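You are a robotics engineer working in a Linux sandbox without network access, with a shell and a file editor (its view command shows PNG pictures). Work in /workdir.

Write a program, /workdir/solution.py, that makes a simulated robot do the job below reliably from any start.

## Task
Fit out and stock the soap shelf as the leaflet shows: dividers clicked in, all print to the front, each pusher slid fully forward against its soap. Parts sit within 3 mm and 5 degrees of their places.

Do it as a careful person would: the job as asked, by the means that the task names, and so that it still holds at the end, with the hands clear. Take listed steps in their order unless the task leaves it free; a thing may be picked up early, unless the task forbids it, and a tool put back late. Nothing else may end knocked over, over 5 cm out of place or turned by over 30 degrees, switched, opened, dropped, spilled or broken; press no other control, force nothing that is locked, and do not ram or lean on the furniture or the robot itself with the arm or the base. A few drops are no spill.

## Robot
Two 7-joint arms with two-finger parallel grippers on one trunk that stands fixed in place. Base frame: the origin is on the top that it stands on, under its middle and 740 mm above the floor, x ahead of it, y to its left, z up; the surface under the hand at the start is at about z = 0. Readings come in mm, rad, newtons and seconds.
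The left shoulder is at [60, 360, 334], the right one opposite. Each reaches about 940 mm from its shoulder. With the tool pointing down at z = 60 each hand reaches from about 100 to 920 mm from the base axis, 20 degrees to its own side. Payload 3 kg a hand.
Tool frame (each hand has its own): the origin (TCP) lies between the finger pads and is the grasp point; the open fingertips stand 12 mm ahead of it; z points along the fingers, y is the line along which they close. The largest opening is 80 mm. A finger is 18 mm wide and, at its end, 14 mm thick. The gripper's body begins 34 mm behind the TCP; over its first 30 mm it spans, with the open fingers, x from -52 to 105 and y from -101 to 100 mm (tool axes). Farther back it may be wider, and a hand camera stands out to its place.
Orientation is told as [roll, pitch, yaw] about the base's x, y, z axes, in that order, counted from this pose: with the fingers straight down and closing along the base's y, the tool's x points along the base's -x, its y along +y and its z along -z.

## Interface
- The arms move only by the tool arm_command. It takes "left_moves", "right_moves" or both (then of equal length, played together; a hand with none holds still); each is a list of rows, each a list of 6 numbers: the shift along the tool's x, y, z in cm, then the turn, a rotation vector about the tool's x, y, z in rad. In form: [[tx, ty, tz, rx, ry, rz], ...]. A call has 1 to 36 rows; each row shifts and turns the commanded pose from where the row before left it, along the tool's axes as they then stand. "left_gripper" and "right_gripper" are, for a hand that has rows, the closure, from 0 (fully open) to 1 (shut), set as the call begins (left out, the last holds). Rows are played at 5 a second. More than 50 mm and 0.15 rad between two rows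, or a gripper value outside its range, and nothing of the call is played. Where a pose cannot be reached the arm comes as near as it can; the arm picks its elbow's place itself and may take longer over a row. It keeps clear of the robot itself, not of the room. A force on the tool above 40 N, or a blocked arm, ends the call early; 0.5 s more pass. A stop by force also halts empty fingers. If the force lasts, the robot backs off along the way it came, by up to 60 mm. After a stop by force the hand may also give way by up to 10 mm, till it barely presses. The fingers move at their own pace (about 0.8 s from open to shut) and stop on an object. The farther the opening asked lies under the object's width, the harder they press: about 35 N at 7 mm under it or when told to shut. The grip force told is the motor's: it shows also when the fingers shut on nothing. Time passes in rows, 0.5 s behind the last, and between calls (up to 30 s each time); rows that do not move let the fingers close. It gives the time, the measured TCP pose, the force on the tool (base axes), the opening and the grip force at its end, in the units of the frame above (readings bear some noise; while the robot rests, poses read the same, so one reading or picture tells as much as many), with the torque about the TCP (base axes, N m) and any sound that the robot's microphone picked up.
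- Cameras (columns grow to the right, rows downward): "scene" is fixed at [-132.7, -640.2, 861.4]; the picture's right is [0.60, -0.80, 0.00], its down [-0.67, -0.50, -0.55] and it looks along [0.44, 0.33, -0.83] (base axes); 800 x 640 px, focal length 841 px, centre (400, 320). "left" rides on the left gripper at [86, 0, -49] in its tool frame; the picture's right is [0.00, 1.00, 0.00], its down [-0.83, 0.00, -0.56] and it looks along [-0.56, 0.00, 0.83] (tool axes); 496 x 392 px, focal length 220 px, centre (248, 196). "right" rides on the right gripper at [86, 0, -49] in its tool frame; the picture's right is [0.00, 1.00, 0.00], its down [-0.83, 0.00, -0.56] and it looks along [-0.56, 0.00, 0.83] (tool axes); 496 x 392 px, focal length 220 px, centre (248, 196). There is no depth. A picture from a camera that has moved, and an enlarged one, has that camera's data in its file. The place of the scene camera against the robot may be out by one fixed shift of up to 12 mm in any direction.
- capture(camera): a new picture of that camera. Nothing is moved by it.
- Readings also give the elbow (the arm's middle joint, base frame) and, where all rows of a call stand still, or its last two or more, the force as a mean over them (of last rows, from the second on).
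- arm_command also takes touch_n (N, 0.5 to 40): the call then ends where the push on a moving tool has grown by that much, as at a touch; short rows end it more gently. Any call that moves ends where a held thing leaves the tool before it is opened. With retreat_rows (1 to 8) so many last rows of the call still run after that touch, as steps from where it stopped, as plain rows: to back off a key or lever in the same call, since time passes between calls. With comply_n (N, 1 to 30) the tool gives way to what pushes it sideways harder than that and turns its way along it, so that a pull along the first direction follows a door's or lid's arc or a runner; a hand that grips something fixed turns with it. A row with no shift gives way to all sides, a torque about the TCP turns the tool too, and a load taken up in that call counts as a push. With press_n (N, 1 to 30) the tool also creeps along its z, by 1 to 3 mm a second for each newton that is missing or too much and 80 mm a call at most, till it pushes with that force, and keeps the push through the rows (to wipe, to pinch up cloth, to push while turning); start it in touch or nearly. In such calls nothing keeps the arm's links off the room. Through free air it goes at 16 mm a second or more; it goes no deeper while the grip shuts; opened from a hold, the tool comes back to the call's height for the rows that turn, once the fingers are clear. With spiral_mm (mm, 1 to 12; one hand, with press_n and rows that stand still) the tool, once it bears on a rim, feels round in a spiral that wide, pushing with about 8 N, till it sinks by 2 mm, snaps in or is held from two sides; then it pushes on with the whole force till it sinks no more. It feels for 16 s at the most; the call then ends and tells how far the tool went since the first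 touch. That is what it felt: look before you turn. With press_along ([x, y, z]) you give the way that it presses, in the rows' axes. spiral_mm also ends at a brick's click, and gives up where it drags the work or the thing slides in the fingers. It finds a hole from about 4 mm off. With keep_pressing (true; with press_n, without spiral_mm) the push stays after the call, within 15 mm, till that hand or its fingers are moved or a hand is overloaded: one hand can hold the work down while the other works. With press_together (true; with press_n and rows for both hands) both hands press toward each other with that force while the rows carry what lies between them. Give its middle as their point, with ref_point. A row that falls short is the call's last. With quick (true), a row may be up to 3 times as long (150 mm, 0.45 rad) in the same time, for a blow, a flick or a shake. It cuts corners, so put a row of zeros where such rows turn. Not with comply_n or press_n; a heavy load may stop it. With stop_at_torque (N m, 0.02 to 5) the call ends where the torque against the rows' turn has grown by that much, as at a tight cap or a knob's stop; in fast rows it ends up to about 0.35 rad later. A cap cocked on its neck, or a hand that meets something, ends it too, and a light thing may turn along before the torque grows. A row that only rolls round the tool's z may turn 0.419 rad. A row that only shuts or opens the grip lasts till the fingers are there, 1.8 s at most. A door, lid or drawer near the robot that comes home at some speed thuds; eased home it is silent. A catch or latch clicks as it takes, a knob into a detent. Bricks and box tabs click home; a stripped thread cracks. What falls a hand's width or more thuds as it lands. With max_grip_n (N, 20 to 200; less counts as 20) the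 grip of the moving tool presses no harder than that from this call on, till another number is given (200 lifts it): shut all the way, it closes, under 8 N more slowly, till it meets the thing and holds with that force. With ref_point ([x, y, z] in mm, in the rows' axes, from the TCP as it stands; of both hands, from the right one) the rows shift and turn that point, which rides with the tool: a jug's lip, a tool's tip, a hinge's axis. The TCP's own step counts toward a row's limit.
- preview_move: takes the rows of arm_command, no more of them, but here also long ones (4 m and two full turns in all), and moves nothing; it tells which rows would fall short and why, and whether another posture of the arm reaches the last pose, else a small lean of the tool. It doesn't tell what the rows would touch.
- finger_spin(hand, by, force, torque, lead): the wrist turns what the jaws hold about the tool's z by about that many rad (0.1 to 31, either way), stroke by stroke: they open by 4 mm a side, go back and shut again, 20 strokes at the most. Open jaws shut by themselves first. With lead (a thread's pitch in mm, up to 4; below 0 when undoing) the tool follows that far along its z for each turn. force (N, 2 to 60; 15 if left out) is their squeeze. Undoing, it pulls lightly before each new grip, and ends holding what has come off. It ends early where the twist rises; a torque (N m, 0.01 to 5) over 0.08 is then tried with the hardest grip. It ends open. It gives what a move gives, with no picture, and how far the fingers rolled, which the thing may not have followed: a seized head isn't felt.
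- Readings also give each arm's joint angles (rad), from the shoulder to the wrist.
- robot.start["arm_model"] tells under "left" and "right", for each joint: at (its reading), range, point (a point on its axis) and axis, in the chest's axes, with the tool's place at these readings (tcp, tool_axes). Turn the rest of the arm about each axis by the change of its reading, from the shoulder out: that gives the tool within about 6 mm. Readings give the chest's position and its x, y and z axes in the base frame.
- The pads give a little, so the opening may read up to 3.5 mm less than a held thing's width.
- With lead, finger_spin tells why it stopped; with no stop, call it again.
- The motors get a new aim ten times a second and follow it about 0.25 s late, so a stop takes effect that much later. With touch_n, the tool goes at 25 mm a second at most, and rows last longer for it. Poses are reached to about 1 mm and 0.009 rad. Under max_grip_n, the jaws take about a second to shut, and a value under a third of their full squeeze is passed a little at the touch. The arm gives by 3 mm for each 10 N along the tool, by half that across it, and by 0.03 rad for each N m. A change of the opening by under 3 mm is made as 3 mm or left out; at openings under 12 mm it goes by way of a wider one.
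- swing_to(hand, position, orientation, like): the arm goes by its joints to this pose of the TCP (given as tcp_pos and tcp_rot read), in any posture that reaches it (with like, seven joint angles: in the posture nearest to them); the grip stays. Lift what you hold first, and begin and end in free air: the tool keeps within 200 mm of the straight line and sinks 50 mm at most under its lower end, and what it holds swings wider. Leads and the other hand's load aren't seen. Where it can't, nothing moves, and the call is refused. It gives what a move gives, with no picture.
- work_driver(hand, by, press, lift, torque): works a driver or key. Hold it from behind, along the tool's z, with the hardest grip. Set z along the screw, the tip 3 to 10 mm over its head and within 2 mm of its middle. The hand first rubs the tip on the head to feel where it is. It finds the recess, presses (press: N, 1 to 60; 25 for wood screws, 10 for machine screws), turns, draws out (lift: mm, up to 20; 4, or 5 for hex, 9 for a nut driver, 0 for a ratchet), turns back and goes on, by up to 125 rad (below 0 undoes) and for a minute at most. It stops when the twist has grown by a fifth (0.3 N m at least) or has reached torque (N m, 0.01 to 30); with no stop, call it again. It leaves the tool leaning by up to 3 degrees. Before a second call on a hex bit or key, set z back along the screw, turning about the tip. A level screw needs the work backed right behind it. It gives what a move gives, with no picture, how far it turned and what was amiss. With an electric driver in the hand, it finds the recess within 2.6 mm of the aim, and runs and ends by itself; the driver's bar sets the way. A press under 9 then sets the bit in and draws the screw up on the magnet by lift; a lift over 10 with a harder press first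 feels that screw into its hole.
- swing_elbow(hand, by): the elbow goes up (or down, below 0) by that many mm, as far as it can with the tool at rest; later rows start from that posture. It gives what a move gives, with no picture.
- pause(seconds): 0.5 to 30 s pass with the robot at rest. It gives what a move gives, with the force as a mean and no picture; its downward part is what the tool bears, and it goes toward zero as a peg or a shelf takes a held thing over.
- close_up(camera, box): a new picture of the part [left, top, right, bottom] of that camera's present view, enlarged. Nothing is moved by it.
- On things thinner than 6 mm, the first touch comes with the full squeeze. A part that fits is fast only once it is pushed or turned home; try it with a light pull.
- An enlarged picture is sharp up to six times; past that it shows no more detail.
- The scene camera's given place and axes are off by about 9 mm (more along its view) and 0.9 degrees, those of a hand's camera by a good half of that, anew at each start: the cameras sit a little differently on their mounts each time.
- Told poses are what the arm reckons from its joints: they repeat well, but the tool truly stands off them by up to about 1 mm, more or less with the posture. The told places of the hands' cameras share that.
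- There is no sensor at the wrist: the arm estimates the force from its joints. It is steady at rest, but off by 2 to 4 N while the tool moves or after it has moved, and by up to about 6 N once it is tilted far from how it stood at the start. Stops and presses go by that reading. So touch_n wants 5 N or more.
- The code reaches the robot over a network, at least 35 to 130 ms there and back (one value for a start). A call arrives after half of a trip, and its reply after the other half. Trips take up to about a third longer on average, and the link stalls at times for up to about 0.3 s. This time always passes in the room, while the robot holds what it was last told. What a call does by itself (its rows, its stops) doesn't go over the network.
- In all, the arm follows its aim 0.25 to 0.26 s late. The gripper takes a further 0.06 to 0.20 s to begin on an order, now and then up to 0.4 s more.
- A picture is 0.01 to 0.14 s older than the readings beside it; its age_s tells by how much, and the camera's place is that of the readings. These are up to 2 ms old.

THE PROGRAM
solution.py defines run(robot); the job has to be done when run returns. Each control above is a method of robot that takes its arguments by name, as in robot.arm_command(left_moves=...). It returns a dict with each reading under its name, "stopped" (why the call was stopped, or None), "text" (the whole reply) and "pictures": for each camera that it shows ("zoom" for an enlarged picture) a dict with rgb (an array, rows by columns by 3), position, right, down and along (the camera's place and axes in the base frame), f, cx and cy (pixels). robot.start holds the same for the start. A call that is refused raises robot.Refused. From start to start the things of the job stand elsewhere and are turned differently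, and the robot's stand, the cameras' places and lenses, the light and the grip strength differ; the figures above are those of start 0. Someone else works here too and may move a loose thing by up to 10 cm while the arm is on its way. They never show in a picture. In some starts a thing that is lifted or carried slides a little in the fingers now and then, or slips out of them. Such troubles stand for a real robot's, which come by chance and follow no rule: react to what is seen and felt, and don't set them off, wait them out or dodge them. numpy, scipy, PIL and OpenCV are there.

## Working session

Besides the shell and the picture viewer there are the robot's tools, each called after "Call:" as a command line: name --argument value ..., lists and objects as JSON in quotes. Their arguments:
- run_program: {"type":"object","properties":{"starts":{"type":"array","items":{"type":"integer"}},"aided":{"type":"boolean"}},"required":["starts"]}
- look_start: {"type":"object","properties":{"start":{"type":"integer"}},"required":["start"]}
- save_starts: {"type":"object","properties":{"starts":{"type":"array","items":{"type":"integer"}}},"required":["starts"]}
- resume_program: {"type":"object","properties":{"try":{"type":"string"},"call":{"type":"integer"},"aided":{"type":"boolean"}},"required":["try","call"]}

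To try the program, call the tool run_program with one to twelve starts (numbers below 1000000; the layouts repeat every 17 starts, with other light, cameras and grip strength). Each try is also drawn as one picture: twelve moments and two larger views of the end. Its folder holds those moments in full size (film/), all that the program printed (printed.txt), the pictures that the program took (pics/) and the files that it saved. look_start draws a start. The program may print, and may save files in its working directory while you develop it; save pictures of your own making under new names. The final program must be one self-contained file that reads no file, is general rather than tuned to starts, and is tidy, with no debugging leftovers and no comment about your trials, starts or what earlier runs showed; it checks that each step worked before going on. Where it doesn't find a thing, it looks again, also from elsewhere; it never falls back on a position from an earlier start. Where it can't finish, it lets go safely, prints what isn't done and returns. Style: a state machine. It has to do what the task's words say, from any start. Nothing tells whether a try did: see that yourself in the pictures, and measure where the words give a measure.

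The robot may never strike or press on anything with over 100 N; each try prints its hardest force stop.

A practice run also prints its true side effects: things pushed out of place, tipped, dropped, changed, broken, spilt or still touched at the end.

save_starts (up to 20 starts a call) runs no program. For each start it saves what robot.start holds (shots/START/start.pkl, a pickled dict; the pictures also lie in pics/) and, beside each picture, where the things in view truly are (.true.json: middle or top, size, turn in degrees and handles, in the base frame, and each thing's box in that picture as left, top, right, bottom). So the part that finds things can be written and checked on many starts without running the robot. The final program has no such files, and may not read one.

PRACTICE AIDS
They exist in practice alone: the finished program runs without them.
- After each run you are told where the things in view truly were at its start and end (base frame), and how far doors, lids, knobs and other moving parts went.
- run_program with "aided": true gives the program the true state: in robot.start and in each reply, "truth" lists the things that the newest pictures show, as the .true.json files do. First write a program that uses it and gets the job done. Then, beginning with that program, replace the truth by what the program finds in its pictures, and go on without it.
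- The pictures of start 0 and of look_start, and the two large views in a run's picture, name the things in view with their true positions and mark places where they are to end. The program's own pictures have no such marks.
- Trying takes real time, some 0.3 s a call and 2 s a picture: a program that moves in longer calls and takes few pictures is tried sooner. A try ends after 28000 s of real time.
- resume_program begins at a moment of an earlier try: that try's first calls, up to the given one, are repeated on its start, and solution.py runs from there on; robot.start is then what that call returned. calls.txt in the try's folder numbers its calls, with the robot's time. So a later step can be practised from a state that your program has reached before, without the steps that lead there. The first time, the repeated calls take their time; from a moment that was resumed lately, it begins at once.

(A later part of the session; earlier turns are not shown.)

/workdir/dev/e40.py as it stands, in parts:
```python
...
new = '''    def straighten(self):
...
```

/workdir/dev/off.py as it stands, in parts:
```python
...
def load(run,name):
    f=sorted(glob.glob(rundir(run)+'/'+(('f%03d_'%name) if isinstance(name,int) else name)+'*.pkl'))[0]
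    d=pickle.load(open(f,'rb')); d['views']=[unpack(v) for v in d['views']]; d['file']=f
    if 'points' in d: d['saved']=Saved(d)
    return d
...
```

Call:
run_program --starts '[500,501,502,503,504,505,506,507,508,509,510,511]'

```text
start 500: the program ran to its end; ended at 1432 s after 935 calls; force stops 0; side effects: none; picture: runs/067_start500/film.png
truly, at the start (base frame, mm): front stop middle [278.0, -553.0, 27.0], turned -97.0 degrees; rose soap ticket middle [199.0, -543.0, 21.0], turned -97.0 degrees; rose soap box middle [144.0, 23.0, 44.0], turned 22.0 degrees; rose soap box middle [200.0, 261.0, 44.0], turned -11.0 degrees; front stop middle [318.0, -558.0, 27.0], turned -97.0 degrees; lemon soap ticket middle [239.0, -548.0, 21.0], turned -97.0 degrees; lemon soap box middle [470.0, 63.0, 44.0], turned -62.0 degrees; front stop middle [358.0, -563.0, 27.0], turned -97.0 degrees; ocean soap ticket middle [159.0, -538.0, 21.0], turned -97.0 degrees; ocean soap box middle [156.0, -52.0, 44.0], turned 146.0 degrees; ocean soap box middle [159.0, 126.0, 44.0], turned -42.0 degrees; offer sign middle [385.0, 199.0, 82.0], turned -102.0 degrees; divider middle [368.0, -336.0, 30.0], turned -86.0 degrees; divider middle [370.0, -372.0, 30.0], turned -86.0 degrees; divider middle [372.0, -408.0, 30.0], turned -86.0 degrees; divider middle [374.0, -444.0, 30.0], turned -86.0 degrees
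truly, at the end (base frame, mm): front stop middle [273.0, -215.0, 35.0], turned -90.0 degrees; rose soap ticket middle [234.0, -84.0, 29.0], turned -90.0 degrees; rose soap box middle [294.0, -85.0, 60.0], turned -90.0 degrees; rose soap box middle [326.0, -84.0, 60.0], turned -90.0 degrees; front stop middle [273.0, -85.0, 35.0], turned -90.0 degrees; lemon soap ticket middle [233.0, -150.0, 29.0], turned -90.0 degrees; lemon soap box middle [294.0, -150.0, 60.0], turned -90.0 degrees; lemon soap box middle [326.0, -150.0, 60.0], turned -90.0 degrees; front stop middle [273.0, -149.0, 35.0], turned -90.0 degrees; ocean soap ticket middle [234.0, -216.0, 29.0], turned -90.0 degrees; ocean soap box middle [294.0, -215.0, 60.0], turned -90.0 degrees; ocean soap box middle [326.0, -215.0, 60.0], turned -90.0 degrees; offer sign middle [434.0, -150.0, 90.0], turned -90.0 degrees; divider middle [350.0, -249.0, 38.0], turned -90.0 degrees; divider middle [350.0, -183.0, 38.0], turned -90.0 degrees; divider middle [350.0, -117.0, 38.0], turned -90.0 degrees
the ocean soap has slipped out of the left hand; trying again
The shelf is fitted out and stocked.

start 501: the program ran to its end; ended at 1366 s after 912 calls; force stops 0; side effects: none; picture: runs/067_start501/film.png
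truly, at the start (base frame, mm): front stop middle [379.0, -422.0, 27.0], turned -89.0 degrees; rose soap ticket middle [299.0, -424.0, 21.0], turned -89.0 degrees; rose soap box middle [498.0, -61.0, 44.0], turned 86.0 degrees; front stop middle [419.0, -421.0, 27.0], turned -89.0 degrees; lemon soap ticket middle [339.0, -423.0, 21.0], turned -89.0 degrees; lemon soap box middle [235.0, 368.0, 44.0], turned 43.0 degrees; lemon soap box middle [156.0, 145.0, 44.0], turned 4.0 degrees; front stop middle [459.0, -420.0, 27.0], turned -89.0 degrees; ocean soap ticket middle [259.0, -424.0, 21.0], turned -89.0 degrees; ocean soap box middle [239.0, 240.0, 44.0], turned 87.0 degrees; ocean soap box middle [321.0, 227.0, 44.0], turned 144.0 degrees; offer sign middle [467.0, 196.0, 82.0], turned -119.0 degrees; divider middle [323.0, -215.0, 30.0], turned -81.0 degrees; divider middle [329.0, -250.0, 30.0], turned -81.0 degrees; divider middle [334.0, -286.0, 30.0], turned -81.0 degrees; divider middle [340.0, -321.0, 30.0], turned -81.0 degrees
truly, at the end (base frame, mm): front stop middle [272.0, 16.0, 35.0], turned -90.0 degrees; rose soap ticket middle [233.0, 16.0, 29.0], turned -90.0 degrees; rose soap box middle [293.0, 17.0, 60.0], turned -90.0 degrees; rose soap box middle [325.0, 15.0, 60.0], turned -90.0 degrees; front stop middle [272.0, -50.0, 35.0], turned -90.0 degrees; lemon soap ticket middle [233.0, -50.0, 29.0], turned -90.0 degrees; lemon soap box middle [325.0, -50.0, 60.0], turned -90.0 degrees; lemon soap box middle [293.0, -50.0, 60.0], turned -90.0 degrees; front stop middle [272.0, -115.0, 35.0], turned -91.0 degrees; ocean soap ticket middle [234.0, -116.0, 29.0], turned -90.0 degrees; ocean soap box middle [325.0, -115.0, 60.0], turned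 -90.0 degrees; ocean soap box middle [293.0, -115.0, 60.0], turned -90.0 degrees; offer sign middle [434.0, -50.0, 90.0], turned -90.0 degrees; divider middle [350.0, -148.0, 38.0], turned -90.0 degrees; divider middle [349.0, -82.0, 38.0], turned -90.0 degrees; divider middle [349.0, -16.0, 38.0], turned -90.0 degrees
the rose ticket has slipped out of the right hand; trying again
the sign is not where it was; trying again
The shelf is fitted out and stocked.

start 502: the program ran to its end; ended at 1588 s after 1018 calls; force stops 0; side effects: none; picture: runs/067_start502/film.png
truly, at the start (base frame, mm): front stop middle [280.0, -240.0, 27.0], turned -80.0 degrees; rose soap ticket middle [202.0, -254.0, 21.0], turned -80.0 degrees; rose soap box middle [308.0, 506.0, 44.0], turned 52.0 degrees; rose soap box middle [421.0, 637.0, 44.0], turned 46.0 degrees; front stop middle [320.0, -234.0, 27.0], turned -80.0 degrees; lemon soap ticket middle [241.0, -247.0, 21.0], turned -80.0 degrees; lemon soap box middle [234.0, 353.0, 44.0], turned 85.0 degrees; lemon soap box middle [353.0, 316.0, 44.0], turned -43.0 degrees; front stop middle [359.0, -227.0, 27.0], turned -80.0 degrees; ocean soap box middle [601.0, 336.0, 44.0], turned -172.0 degrees; ocean soap box middle [306.0, 419.0, 44.0], turned -126.0 degrees; offer sign middle [449.0, 394.0, 82.0], turned -82.0 degrees; divider middle [352.0, -17.0, 30.0], turned -96.0 degrees; divider middle [348.0, -53.0, 30.0], turned -96.0 degrees; divider middle [345.0, -89.0, 30.0], turned -96.0 degrees; divider middle [341.0, -124.0, 30.0], turned -96.0 degrees
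truly, at the end (base frame, mm): front stop middle [273.0, 84.0, 35.0], turned -90.0 degrees; rose soap ticket middle [233.0, 216.0, 29.0], turned -90.0 degrees; rose soap box middle [326.0, 216.0, 60.0], turned -90.0 degrees; rose soap box middle [294.0, 217.0, 60.0], turned -90.0 degrees; front stop middle [273.0, 150.0, 35.0], turned -90.0 degrees; lemon soap ticket middle [233.0, 150.0, 29.0], turned -90.0 degrees; lemon soap box middle [326.0, 149.0, 60.0], turned -90.0 degrees; lemon soap box middle [294.0, 149.0, 60.0], turned -90.0 degrees; front stop middle [272.0, 216.0, 35.0], turned -89.0 degrees; ocean soap ticket middle [233.0, 85.0, 29.0], turned -90.0 degrees; ocean soap box middle [326.0, 84.0, 60.0], turned -90.0 degrees; ocean soap box middle [294.0, 85.0, 60.0], turned -90.0 degrees; offer sign middle [434.0, 150.0, 90.0], turned -90.0 degrees; divider middle [350.0, 51.0, 38.0], turned -90.0 degrees; divider middle [350.0, 117.0, 38.0], turned -90.0 degrees; divider middle [350.0, 183.0, 38.0], turned -90.0 degrees
the ocean soap has slipped out of the left hand; trying again
The shelf is fitted out and stocked.

start 503: the program ran to its end; ended at 2296 s after 1447 calls; force stops 0; side effects: none; picture: runs/067_start503/film.png
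truly, at the start (base frame, mm): front stop middle [337.0, -363.0, 27.0], turned -85.0 degrees; rose soap ticket middle [257.0, -370.0, 21.0], turned -85.0 degrees; rose soap box middle [215.0, 258.0, 44.0], turned 117.0 degrees; rose soap box middle [213.0, 384.0, 44.0], turned -98.0 degrees; front stop middle [377.0, -359.0, 27.0], turned -85.0 degrees; lemon soap ticket middle [297.0, -366.0, 21.0], turned -85.0 degrees; lemon soap box middle [485.0, -23.0, 44.0], turned 64.0 degrees; lemon soap box middle [286.0, 362.0, 44.0], turned 121.0 degrees; front stop middle [417.0, -356.0, 27.0], turned -85.0 degrees; ocean soap ticket middle [217.0, -373.0, 21.0], turned -85.0 degrees; ocean soap box middle [298.0, 233.0, 44.0], turned 28.0 degrees; ocean soap box middle [517.0, 426.0, 44.0], turned -26.0 degrees; offer sign middle [425.0, 375.0, 82.0], turned -99.0 degrees; divider middle [229.0, -129.0, 30.0], turned -89.0 degrees; divider middle [230.0, -165.0, 30.0], turned -89.0 degrees; divider middle [231.0, -201.0, 30.0], turned -89.0 degrees
truly, at the end (base frame, mm): front stop middle [271.0, 116.0, 35.0], turned -90.0 degrees; rose soap ticket middle [233.0, 117.0, 29.0], turned -90.0 degrees; rose soap box middle [293.0, 116.0, 60.0], turned -90.0 degrees; rose soap box middle [325.0, 117.0, 60.0], turned -90.0 degrees; front stop middle [273.0, 50.0, 35.0], turned -90.0 degrees; lemon soap ticket middle [233.0, 50.0, 29.0], turned -90.0 degrees; lemon soap box middle [326.0, 50.0, 60.0], turned -90.0 degrees; lemon soap box middle [294.0, 50.0, 60.0], turned -90.0 degrees; front stop middle [271.0, -15.0, 35.0], turned -90.0 degrees; ocean soap ticket middle [233.0, -17.0, 29.0], turned -90.0 degrees; ocean soap box middle [326.0, -16.0, 60.0], turned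 -90.0 degrees; ocean soap box middle [294.0, -17.0, 60.0], turned -90.0 degrees; divider middle [350.0, -49.0, 38.0], turned -90.0 degrees; divider middle [350.0, 17.0, 38.0], turned -90.0 degrees; divider middle [349.0, 83.0, 38.0], turned -90.0 degrees
the rose soap has slipped out of the right hand; trying again
the rose soap did not go all the way in; trying again
the rose ticket has slipped out of the right hand; trying again
the rose ticket has slipped out of the right hand; trying again
The shelf is fitted out and stocked.

start 504: the program ran to its end; ended at 1359 s after 884 calls; force stops 0; side effects: none; picture: runs/067_start504/film.png
truly, at the start (base frame, mm): front stop middle [336.0, -451.0, 27.0], turned -73.0 degrees; rose soap ticket middle [260.0, -474.0, 21.0], turned -73.0 degrees; rose soap box middle [69.0, 210.0, 44.0], turned -87.0 degrees; rose soap box middle [608.0, 273.0, 44.0], turned -175.0 degrees; front stop middle [375.0, -439.0, 27.0], turned -73.0 degrees; lemon soap ticket middle [298.0, -462.0, 21.0], turned -73.0 degrees; lemon soap box middle [328.0, 134.0, 44.0], turned -165.0 degrees; lemon soap box middle [535.0, 193.0, 44.0], turned -83.0 degrees; front stop middle [413.0, -428.0, 27.0], turned -73.0 degrees; ocean soap ticket middle [221.0, -485.0, 21.0], turned -73.0 degrees; ocean soap box middle [206.0, 174.0, 44.0], turned 156.0 degrees; ocean soap box middle [290.0, 438.0, 44.0], turned -69.0 degrees; offer sign middle [429.0, 249.0, 82.0], turned -89.0 degrees; divider middle [330.0, -231.0, 30.0], turned -96.0 degrees; divider middle [326.0, -266.0, 30.0], turned -96.0 degrees; divider middle [322.0, -302.0, 30.0], turned -96.0 degrees
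truly, at the end (base frame, mm): front stop middle [272.0, -49.0, 35.0], turned -90.0 degrees; rose soap ticket middle [233.0, 17.0, 29.0], turned -90.0 degrees; rose soap box middle [325.0, 16.0, 60.0], turned -90.0 degrees; rose soap box middle [293.0, 17.0, 60.0], turned -90.0 degrees; front stop middle [272.0, 16.0, 35.0], turned -90.0 degrees; lemon soap ticket middle [233.0, -49.0, 29.0], turned -90.0 degrees; lemon soap box middle [293.0, -51.0, 60.0], turned -90.0 degrees; lemon soap box middle [325.0, -49.0, 60.0], turned -90.0 degrees; front stop middle [272.0, -115.0, 35.0], turned -90.0 degrees; ocean soap ticket middle [233.0, -115.0, 29.0], turned -90.0 degrees; ocean soap box middle [293.0, -115.0, 60.0], turned -90.0 degrees; ocean soap box middle [325.0, -115.0, 60.0], turned -90.0 degrees; offer sign middle [433.0, -49.0, 90.0], turned -90.0 degrees; divider middle [349.0, -148.0, 38.0], turned -90.0 degrees; divider middle [349.0, -82.0, 38.0], turned -90.0 degrees; divider middle [349.0, -16.0, 38.0], turned -90.0 degrees
The shelf is fitted out and stocked.

start 505: the program ran to its end; ended at 1553 s after 988 calls; force stops 0; side effects: none; picture: runs/067_start505/film.png
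truly, at the start (base frame, mm): front stop middle [320.0, -568.0, 27.0], turned -103.0 degrees; rose soap ticket middle [242.0, -550.0, 21.0], turned -103.0 degrees; rose soap box middle [567.0, 177.0, 44.0], turned 30.0 degrees; rose soap box middle [279.0, 89.0, 44.0], turned 62.0 degrees; front stop middle [359.0, -577.0, 27.0], turned -103.0 degrees; lemon soap ticket middle [281.0, -559.0, 21.0], turned -103.0 degrees; lemon soap box middle [113.0, 177.0, 44.0], turned -11.0 degrees; lemon soap box middle [482.0, 75.0, 44.0], turned 3.0 degrees; front stop middle [398.0, -586.0, 27.0], turned -103.0 degrees; ocean soap ticket middle [203.0, -541.0, 21.0], turned -103.0 degrees; ocean soap box middle [291.0, 342.0, 44.0], turned -10.0 degrees; ocean soap box middle [197.0, 8.0, 44.0], turned -18.0 degrees; offer sign middle [428.0, 172.0, 82.0], turned -91.0 degrees; divider middle [292.0, -318.0, 30.0], turned -102.0 degrees; divider middle [284.0, -353.0, 30.0], turned -102.0 degrees; divider middle [276.0, -388.0, 30.0], turned -102.0 degrees
truly, at the end (base frame, mm): front stop middle [273.0, -84.0, 35.0], turned -90.0 degrees; rose soap ticket middle [233.0, -84.0, 29.0], turned -90.0 degrees; rose soap box middle [293.0, -83.0, 60.0], turned -90.0 degrees; rose soap box middle [325.0, -83.0, 60.0], turned -90.0 degrees; front stop middle [273.0, -215.0, 35.0], turned -90.0 degrees; lemon soap ticket middle [234.0, -150.0, 29.0], turned -90.0 degrees; lemon soap box middle [326.0, -149.0, 60.0], turned -90.0 degrees; lemon soap box middle [294.0, -150.0, 60.0], turned -90.0 degrees; front stop middle [271.0, -150.0, 35.0], turned -90.0 degrees; ocean soap ticket middle [233.0, -216.0, 29.0], turned -90.0 degrees; ocean soap box middle [294.0, -215.0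, 60.0], turned -90.0 degrees; divider middle [350.0, -182.0, 38.0], turned -90.0 degrees; divider middle [349.0, -50.0, 38.0], turned -90.0 degrees; divider middle [349.0, -116.0, 38.0], turned -90.0 degrees; ticket holder middle [300.0, -563.0, 8.0], turned -103.0 degrees
The shelf is fitted out and stocked.

start 506: the program ran to its end; ended at 1318 s after 876 calls; force stops 0; side effects: none; picture: runs/067_start506/film.png
truly, at the start (base frame, mm): front stop middle [364.0, -342.0, 27.0], turned -81.0 degrees; rose soap box middle [269.0, 407.0, 44.0], turned -32.0 degrees; front stop middle [404.0, -335.0, 27.0], turned -81.0 degrees; lemon soap box middle [388.0, 246.0, 44.0], turned -172.0 degrees; lemon soap box middle [241.0, 312.0, 44.0], turned 116.0 degrees; front stop middle [443.0, -328.0, 27.0], turned -81.0 degrees; ocean soap ticket middle [246.0, -361.0, 21.0], turned -81.0 degrees; ocean soap box middle [164.0, 219.0, 44.0], turned 73.0 degrees; ocean soap box middle [431.0, 468.0, 44.0], turned -39.0 degrees; offer sign middle [583.0, 295.0, 82.0], turned -74.0 degrees; divider middle [307.0, -119.0, 30.0], turned -75.0 degrees; divider middle [316.0, -154.0, 30.0], turned -75.0 degrees; divider middle [326.0, -189.0, 30.0], turned -75.0 degrees; divider middle [335.0, -224.0, 30.0], turned -75.0 degrees; leaflet middle [588.0, -102.0, 133.0], turned -93.0 degrees; sign holder middle [582.0, 294.0, 16.0], turned -74.0 degrees
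truly, at the end (base frame, mm): front stop middle [271.0, 116.0, 35.0], turned -90.0 degrees; rose soap ticket middle [234.0, 116.0, 29.0], turned -90.0 degrees; rose soap box middle [325.0, 115.0, 60.0], turned -90.0 degrees; rose soap box middle [293.0, 115.0, 60.0], turned -90.0 degrees; front stop middle [272.0, 50.0, 35.0], turned -89.0 degrees; lemon soap ticket middle [234.0, 50.0, 29.0], turned -90.0 degrees; lemon soap box middle [325.0, 50.0, 60.0], turned -90.0 degrees; lemon soap box middle [293.0, 51.0, 60.0], turned -90.0 degrees; front stop middle [272.0, -16.0, 35.0], turned -90.0 degrees; ocean soap ticket middle [234.0, -15.0, 29.0], turned -90.0 degrees; ocean soap box middle [325.0, -16.0, 60.0], turned -90.0 degrees; ocean soap box middle [293.0, -16.0, 60.0], turned -90.0 degrees; offer sign middle [433.0, 50.0, 90.0], turned -90.0 degrees; divider middle [349.0, -49.0, 38.0], turned -90.0 degrees; divider middle [349.0, 17.0, 38.0], turned -90.0 degrees; divider middle [349.0, 83.0, 38.0], turned -90.0 degrees
truly, parts that move: right pusher slides from 0 (shut) to 118 (open) mm: -0 at the start, -0 to 58 on the way, 58 at the end; left pusher slides from 0 (shut) to 118 (open) mm: -0 at the start, -0 to 58 on the way, 58 at the end; middle pusher slides from 0 (shut) to 118 (open) mm: -0 at the start, -0 to 58 on the way, 58 at the end
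the right hand did not get where it should; trying again
The shelf is fitted out and stocked.

start 507: the program ran to its end; ended at 1365 s after 899 calls; force stops 0; side effects: none; picture: runs/067_start507/film.png
truly, at the start (base frame, mm): front stop middle [371.0, -340.0, 27.0], turned -77.0 degrees; rose soap ticket middle [293.0, -358.0, 21.0], turned -77.0 degrees; rose soap box middle [245.0, 427.0, 44.0], turned -52.0 degrees; rose soap box middle [490.0, 15.0, 44.0], turned -100.0 degrees; front stop middle [410.0, -330.0, 27.0], turned -77.0 degrees; lemon soap ticket middle [332.0, -349.0, 21.0], turned -77.0 degrees; lemon soap box middle [168.0, 95.0, 44.0], turned 59.0 degrees; lemon soap box middle [286.0, 299.0, 44.0], turned 119.0 degrees; front stop middle [449.0, -321.0, 27.0], turned -77.0 degrees; ocean soap ticket middle [255.0, -368.0, 21.0], turned -77.0 degrees; ocean soap box middle [130.0, 185.0, 44.0], turned -85.0 degrees; ocean soap box middle [435.0, 418.0, 44.0], turned 18.0 degrees; offer sign middle [361.0, 280.0, 82.0], turned -90.0 degrees; divider middle [305.0, -120.0, 30.0], turned -99.0 degrees; divider middle [299.0, -156.0, 30.0], turned -99.0 degrees; divider middle [293.0, -191.0, 30.0], turned -99.0 degrees
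truly, at the end (base frame, mm): front stop middle [272.0, 117.0, 35.0], turned -90.0 degrees; rose soap ticket middle [234.0, 117.0, 29.0], turned -91.0 degrees; rose soap box middle [326.0, 117.0, 60.0], turned -90.0 degrees; rose soap box middle [294.0, 117.0, 60.0], turned -90.0 degrees; front stop middle [273.0, 51.0, 35.0], turned -89.0 degrees; lemon soap ticket middle [233.0, 50.0, 29.0], turned -90.0 degrees; lemon soap box middle [294.0, 49.0, 60.0], turned -90.0 degrees; lemon soap box middle [326.0, 49.0, 60.0], turned -90.0 degrees; front stop middle [272.0, -16.0, 35.0], turned -89.0 degrees; ocean soap ticket middle [234.0, -17.0, 29.0], turned -90.0 degrees; ocean soap box middle [326.0, -16.0, 60.0], turned -90.0 degrees; ocean soap box middle [294.0, -16.0, 60.0], turned -90.0 degrees; offer sign middle [432.0, 50.0, 90.0], turned -90.0 degrees; divider middle [350.0, 149.0, 38.0], turned -90.0 degrees; divider middle [350.0, -49.0, 38.0], turned -90.0 degrees; divider middle [350.0, 17.0, 38.0], turned -90.0 degrees
The shelf is fitted out and stocked.

start 508: the program ran to its end; ended at 1149 s after 779 calls; force stops 0; side effects: none; picture: runs/067_start508/film.png
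truly, at the start (base frame, mm): front stop middle [370.0, -336.0, 27.0], turned -91.0 degrees; rose soap ticket middle [290.0, -335.0, 21.0], turned -91.0 degrees; rose soap box middle [517.0, 379.0, 44.0], turned 168.0 degrees; front stop middle [410.0, -337.0, 27.0], turned -91.0 degrees; lemon soap ticket middle [330.0, -336.0, 21.0], turned -91.0 degrees; lemon soap box middle [295.0, 267.0, 44.0], turned 107.0 degrees; lemon soap box middle [369.0, 454.0, 44.0], turned 124.0 degrees; front stop middle [450.0, -337.0, 27.0], turned -91.0 degrees; ocean soap ticket middle [250.0, -334.0, 21.0], turned -91.0 degrees; ocean soap box middle [399.0, 167.0, 44.0], turned 103.0 degrees; offer sign middle [451.0, 285.0, 82.0], turned -90.0 degrees; divider middle [318.0, -153.0, 30.0], turned -93.0 degrees; divider middle [316.0, -189.0, 30.0], turned -93.0 degrees; divider middle [314.0, -225.0, 30.0], turned -93.0 degrees; divider middle [312.0, -261.0, 30.0], turned -93.0 degrees; leaflet middle [607.0, -91.0, 133.0], turned -94.0 degrees
truly, at the end (base frame, mm): front stop middle [273.0, 66.0, 35.0], turned -90.0 degrees; rose soap ticket middle [234.0, 67.0, 29.0], turned -90.0 degrees; rose soap box middle [294.0, 66.0, 60.0], turned -90.0 degrees; rose soap box middle [326.0, 66.0, 60.0], turned -90.0 degrees; front stop middle [271.0, 1.0, 35.0], turned -90.0 degrees; lemon soap ticket middle [233.0, 1.0, 29.0], turned -90.0 degrees; lemon soap box middle [294.0, 0.0, 60.0], turned -90.0 degrees; lemon soap box middle [326.0, 0.0, 60.0], turned -90.0 degrees; front stop middle [271.0, -65.0, 35.0], turned -90.0 degrees; ocean soap ticket middle [234.0, -66.0, 29.0], turned -90.0 degrees; ocean soap box middle [294.0, -66.0, 60.0], turned -90.0 degrees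; ocean soap box middle [326.0, -64.0, 60.0], turned -90.0 degrees; offer sign middle [434.0, 0.0, 90.0], turned -90.0 degrees; divider middle [350.0, -99.0, 38.0], turned -90.0 degrees; divider middle [350.0, -33.0, 38.0], turned -90.0 degrees; divider middle [350.0, 33.0, 38.0], turned -90.0 degrees
truly, parts that move: left pusher slides from 0 (shut) to 118 (open) mm: -0 at the start, -0 to -0 on the way, -0 at the end
The shelf is fitted out and stocked.

start 509: the program ran to its end; ended at 1252 s after 832 calls; force stops 0; side effects: none; picture: runs/067_start509/film.png
truly, at the start (base frame, mm): front stop middle [338.0, -241.0, 27.0], turned -96.0 degrees; rose soap ticket middle [259.0, -233.0, 21.0], turned -96.0 degrees; rose soap box middle [307.0, 528.0, 44.0], turned -30.0 degrees; rose soap box middle [122.0, 154.0, 44.0], turned 170.0 degrees; front stop middle [378.0, -245.0, 27.0], turned -96.0 degrees; lemon soap ticket middle [298.0, -237.0, 21.0], turned -96.0 degrees; lemon soap box middle [271.0, 427.0, 44.0], turned 128.0 degrees; lemon soap box middle [232.0, 316.0, 44.0], turned 32.0 degrees; front stop middle [418.0, -249.0, 27.0], turned -96.0 degrees; ocean soap ticket middle [219.0, -229.0, 21.0], turned -96.0 degrees; ocean soap box middle [404.0, 317.0, 44.0], turned -131.0 degrees; ocean soap box middle [530.0, 450.0, 44.0], turned -24.0 degrees; offer sign middle [449.0, 474.0, 82.0], turned -92.0 degrees; divider middle [318.0, -38.0, 30.0], turned -90.0 degrees; divider middle [318.0, -74.0, 30.0], turned -90.0 degrees; divider middle [318.0, -110.0, 30.0], turned -90.0 degrees
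truly, at the end (base frame, mm): front stop middle [273.0, 150.0, 35.0], turned -90.0 degrees; rose soap ticket middle [233.0, 217.0, 29.0], turned -90.0 degrees; rose soap box middle [326.0, 216.0, 60.0], turned -90.0 degrees; rose soap box middle [294.0, 216.0, 60.0], turned -90.0 degrees; front stop middle [273.0, 216.0, 35.0], turned -90.0 degrees; lemon soap ticket middle [233.0, 151.0, 29.0], turned -90.0 degrees; lemon soap box middle [294.0, 151.0, 60.0], turned -90.0 degrees; lemon soap box middle [326.0, 149.0, 60.0], turned -90.0 degrees; front stop middle [271.0, 84.0, 35.0], turned -90.0 degrees; ocean soap ticket middle [234.0, 84.0, 29.0], turned -90.0 degrees; ocean soap box middle [326.0, 84.0, 60.0], turned -90.0 degrees; ocean soap box middle [294.0, 84.0, 60.0], turned -90.0 degrees; offer sign middle [434.0, 151.0, 90.0], turned -90.0 degrees; divider middle [350.0, 51.0, 38.0], turned -90.0 degrees; divider middle [350.0, 117.0, 38.0], turned -90.0 degrees; divider middle [350.0, 183.0, 38.0], turned -90.0 degrees
The shelf is fitted out and stocked.

start 510: the program ran to its end; ended at 1410 s after 910 calls; force stops 0; side effects: none; picture: runs/067_start510/film.png
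truly, at the start (base frame, mm): front stop middle [377.0, -555.0, 27.0], turned -102.0 degrees; rose soap ticket middle [299.0, -538.0, 21.0], turned -102.0 degrees; rose soap box middle [108.0, 199.0, 44.0], turned -106.0 degrees; rose soap box middle [516.0, -218.0, 44.0], turned -89.0 degrees; front stop middle [416.0, -564.0, 27.0], turned -102.0 degrees; lemon soap ticket middle [338.0, -547.0, 21.0], turned -102.0 degrees; lemon soap box middle [490.0, 290.0, 44.0], turned -176.0 degrees; lemon soap box middle [328.0, 23.0, 44.0], turned 43.0 degrees; front stop middle [456.0, -573.0, 27.0], turned -102.0 degrees; ocean soap ticket middle [260.0, -530.0, 21.0], turned -102.0 degrees; ocean soap box middle [315.0, 109.0, 44.0], turned -62.0 degrees; ocean soap box middle [560.0, 169.0, 44.0], turned 121.0 degrees; offer sign middle [425.0, 129.0, 82.0], turned -86.0 degrees; divider middle [371.0, -327.0, 30.0], turned -89.0 degrees; divider middle [371.0, -363.0, 30.0], turned -89.0 degrees; divider middle [372.0, -399.0, 30.0], turned -89.0 degrees
truly, at the end (base frame, mm): front stop middle [272.0, -83.0, 35.0], turned -89.0 degrees; rose soap ticket middle [234.0, -85.0, 29.0], turned -90.0 degrees; rose soap box middle [325.0, -83.0, 60.0], turned -90.0 degrees; rose soap box middle [293.0, -84.0, 60.0], turned -90.0 degrees; front stop middle [271.0, -149.0, 35.0], turned -90.0 degrees; lemon soap ticket middle [233.0, -150.0, 29.0], turned -90.0 degrees; lemon soap box middle [293.0, -150.0, 60.0], turned -90.0 degrees; lemon soap box middle [325.0, -150.0, 60.0], turned -90.0 degrees; front stop middle [273.0, -215.0, 35.0], turned -90.0 degrees; ocean soap ticket middle [233.0, -216.0, 29.0], turned -90.0 degrees; ocean soap box middle [326.0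, -216.0, 60.0], turned -90.0 degrees; ocean soap box middle [294.0, -217.0, 60.0], turned -90.0 degrees; offer sign middle [433.0, -150.0, 90.0], turned -90.0 degrees; divider middle [350.0, -249.0, 38.0], turned -90.0 degrees; divider middle [349.0, -183.0, 38.0], turned -90.0 degrees; divider middle [349.0, -117.0, 38.0], turned -90.0 degrees
the shelf is not where it was; trying again
the lemon ticket has slipped out of the right hand; trying again
The shelf is fitted out and stocked.

start 511: the program ran to its end; ended at 1450 s after 930 calls; force stops 0; side effects: none; picture: runs/067_start511/film.png
truly, at the start (base frame, mm): front stop middle [367.0, -438.0, 27.0], turned -81.0 degrees; rose soap ticket middle [288.0, -450.0, 21.0], turned -81.0 degrees; rose soap box middle [304.0, 142.0, 44.0], turned 93.0 degrees; rose soap box middle [162.0, 192.0, 44.0], turned 69.0 degrees; front stop middle [407.0, -432.0, 27.0], turned -81.0 degrees; lemon soap ticket middle [328.0, -444.0, 21.0], turned -81.0 degrees; lemon soap box middle [272.0, 298.0, 44.0], turned -121.0 degrees; lemon soap box middle [476.0, 396.0, 44.0], turned 169.0 degrees; front stop middle [446.0, -425.0, 27.0], turned -81.0 degrees; ocean soap ticket middle [249.0, -457.0, 21.0], turned -81.0 degrees; ocean soap box middle [495.0, 54.0, 44.0], turned -32.0 degrees; ocean soap box middle [234.0, 194.0, 44.0], turned -80.0 degrees; offer sign middle [423.0, 216.0, 82.0], turned -73.0 degrees; divider middle [316.0, -221.0, 30.0], turned -89.0 degrees; divider middle [317.0, -257.0, 30.0], turned -89.0 degrees; divider middle [317.0, -293.0, 30.0], turned -89.0 degrees
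truly, at the end (base frame, mm): front stop middle [273.0, 17.0, 35.0], turned -90.0 degrees; rose soap ticket middle [234.0, 17.0, 29.0], turned -90.0 degrees; rose soap box middle [294.0, 15.0, 60.0], turned -90.0 degrees; rose soap box middle [326.0, 16.0, 60.0], turned -90.0 degrees; front stop middle [273.0, -50.0, 35.0], turned -90.0 degrees; lemon soap ticket middle [234.0, -49.0, 29.0], turned -90.0 degrees; lemon soap box middle [326.0, -51.0, 60.0], turned -90.0 degrees; lemon soap box middle [294.0, -48.0, 60.0], turned -90.0 degrees; front stop middle [273.0, -115.0, 35.0], turned -90.0 degrees; ocean soap ticket middle [233.0, -117.0, 29.0], turned -90.0 degrees; ocean soap box middle [326.0, -116.0, 60.0], turned -90.0 degrees; ocean soap box middle [294.0, -116.0, 60.0], turned -90.0 degrees; offer sign middle [434.0, -49.0, 90.0], turned -90.0 degrees; divider middle [350.0, -149.0, 38.0], turned -90.0 degrees; divider middle [350.0, -83.0, 38.0], turned -90.0 degrees; divider middle [350.0, -17.0, 38.0], turned -90.0 degrees
The shelf is fitted out and stocked.
```

View /workdir/runs/067_start503/film.png

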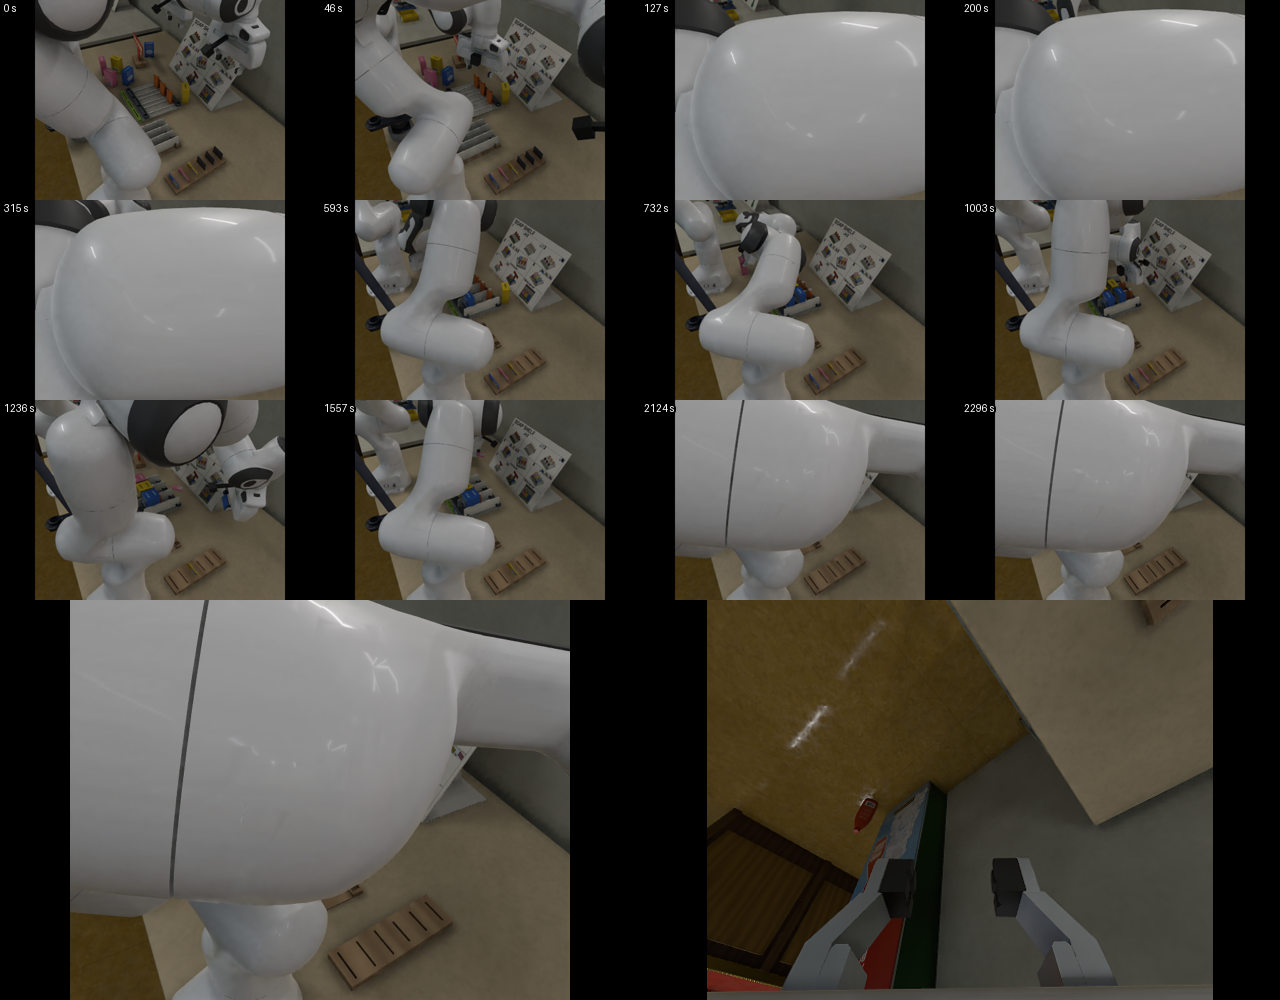

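```bash
cd /workdir; ls runs/067_start505 runs/067_start505/film; ls runs/067_start505/pics | tail -12; tail -3 runs/067_start505/calls.txt | cut -c1-200
```

```text
runs/067_start505:
calls.txt
film
film.png
pics
printed.txt
solution.py

runs/067_start505/film:
00_0s.png
01_51s.png
02_88s.png
03_159s.png
04_250s.png
05_351s.png
06_540s.png
07_703s.png
08_869s.png
09_1085s.png
10_1268s.png
11_1553s.png
982_zoom.json
982_zoom.png
984_zoom.json
984_zoom.png
985_zoom.json
985_zoom.png
986_zoom.json
986_zoom.png
987_zoom.json
987_zoom.png
996_left.json
996_left.png
982 1548.2 s swing_to
983 1550.7 s swing_to
984 1552.4 s swing_to
```

```bash
cd /workdir; cat > dev/endsheet.py <<'E'
import sys,glob,json,os,numpy as np
from PIL import Image, ImageDraw
C={0:(350,-150),2:(350,-150),3:(350,-150),7:(350,-150),12:(350,-150),1:(350,-50),8:(350,-50),11:(350,-50),4:(300,-200),6:(300,-200),5:(350,150),9:(350,150),16:(350,150),10:(350,50),13:(350,50),14:(350,50),15:(350,0)}
runs=sorted(glob.glob('/workdir/runs/'+sys.argv[1]+'*'))
lo,hi=int(sys.argv[2]),int(sys.argv[3]); runs=runs[lo:hi]
W,H=500,395
im=Image.new('RGB',(4*W,((len(runs)+1)//2)*H))
for k,r in enumerate(runs):
    s=int(r.split('start')[1]); c=np.array([*C[s%17],50.])
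    fs=sorted(glob.glob(r+'/pics/*.json'),key=lambda f:int(os.path.basename(f).split('_')[0]))
    fs=[f for f in fs if 'true' not in f]
    cand=[]
    for f in fs[::-1][:60]:
        p=json.load(open(f)); d=np.array(p['position'])-c
        if 330<np.linalg.norm(d)<520 and np.dot(-d/np.linalg.norm(d),p['along'])>0.9: cand.append((f,d))
        if len(cand)==4: break
    pick=[min(cand,key=lambda e:e[1][0]),max(cand,key=lambda e:e[1][0])]
    for j,(f,d) in enumerate(pick):
        a=np.array(Image.open(f[:-4]+'png').convert('RGB')).astype(float)
        a=Image.fromarray(np.uint8(255*np.clip(a/np.percentile(a,99.5),0,1)**0.75))
        w,h=a.size; a=a.crop((w*.12,h*.12,w*.88,h*.88)).resize((W,H),Image.LANCZOS)
        ImageDraw.Draw(a).text((4,4),'%d %s'%(s,os.path.basename(f)[:-5]),fill=(255,255,0))
        im.paste(a,((2*(k%2)+j)*W,k//2*H))
im.save('/workdir/v/'+sys.argv[4])
E
python3 dev/endsheet.py 067 0 6 e1.png; python3 dev/endsheet.py 067 6 12 e2.png
```

```text
(no output)
```

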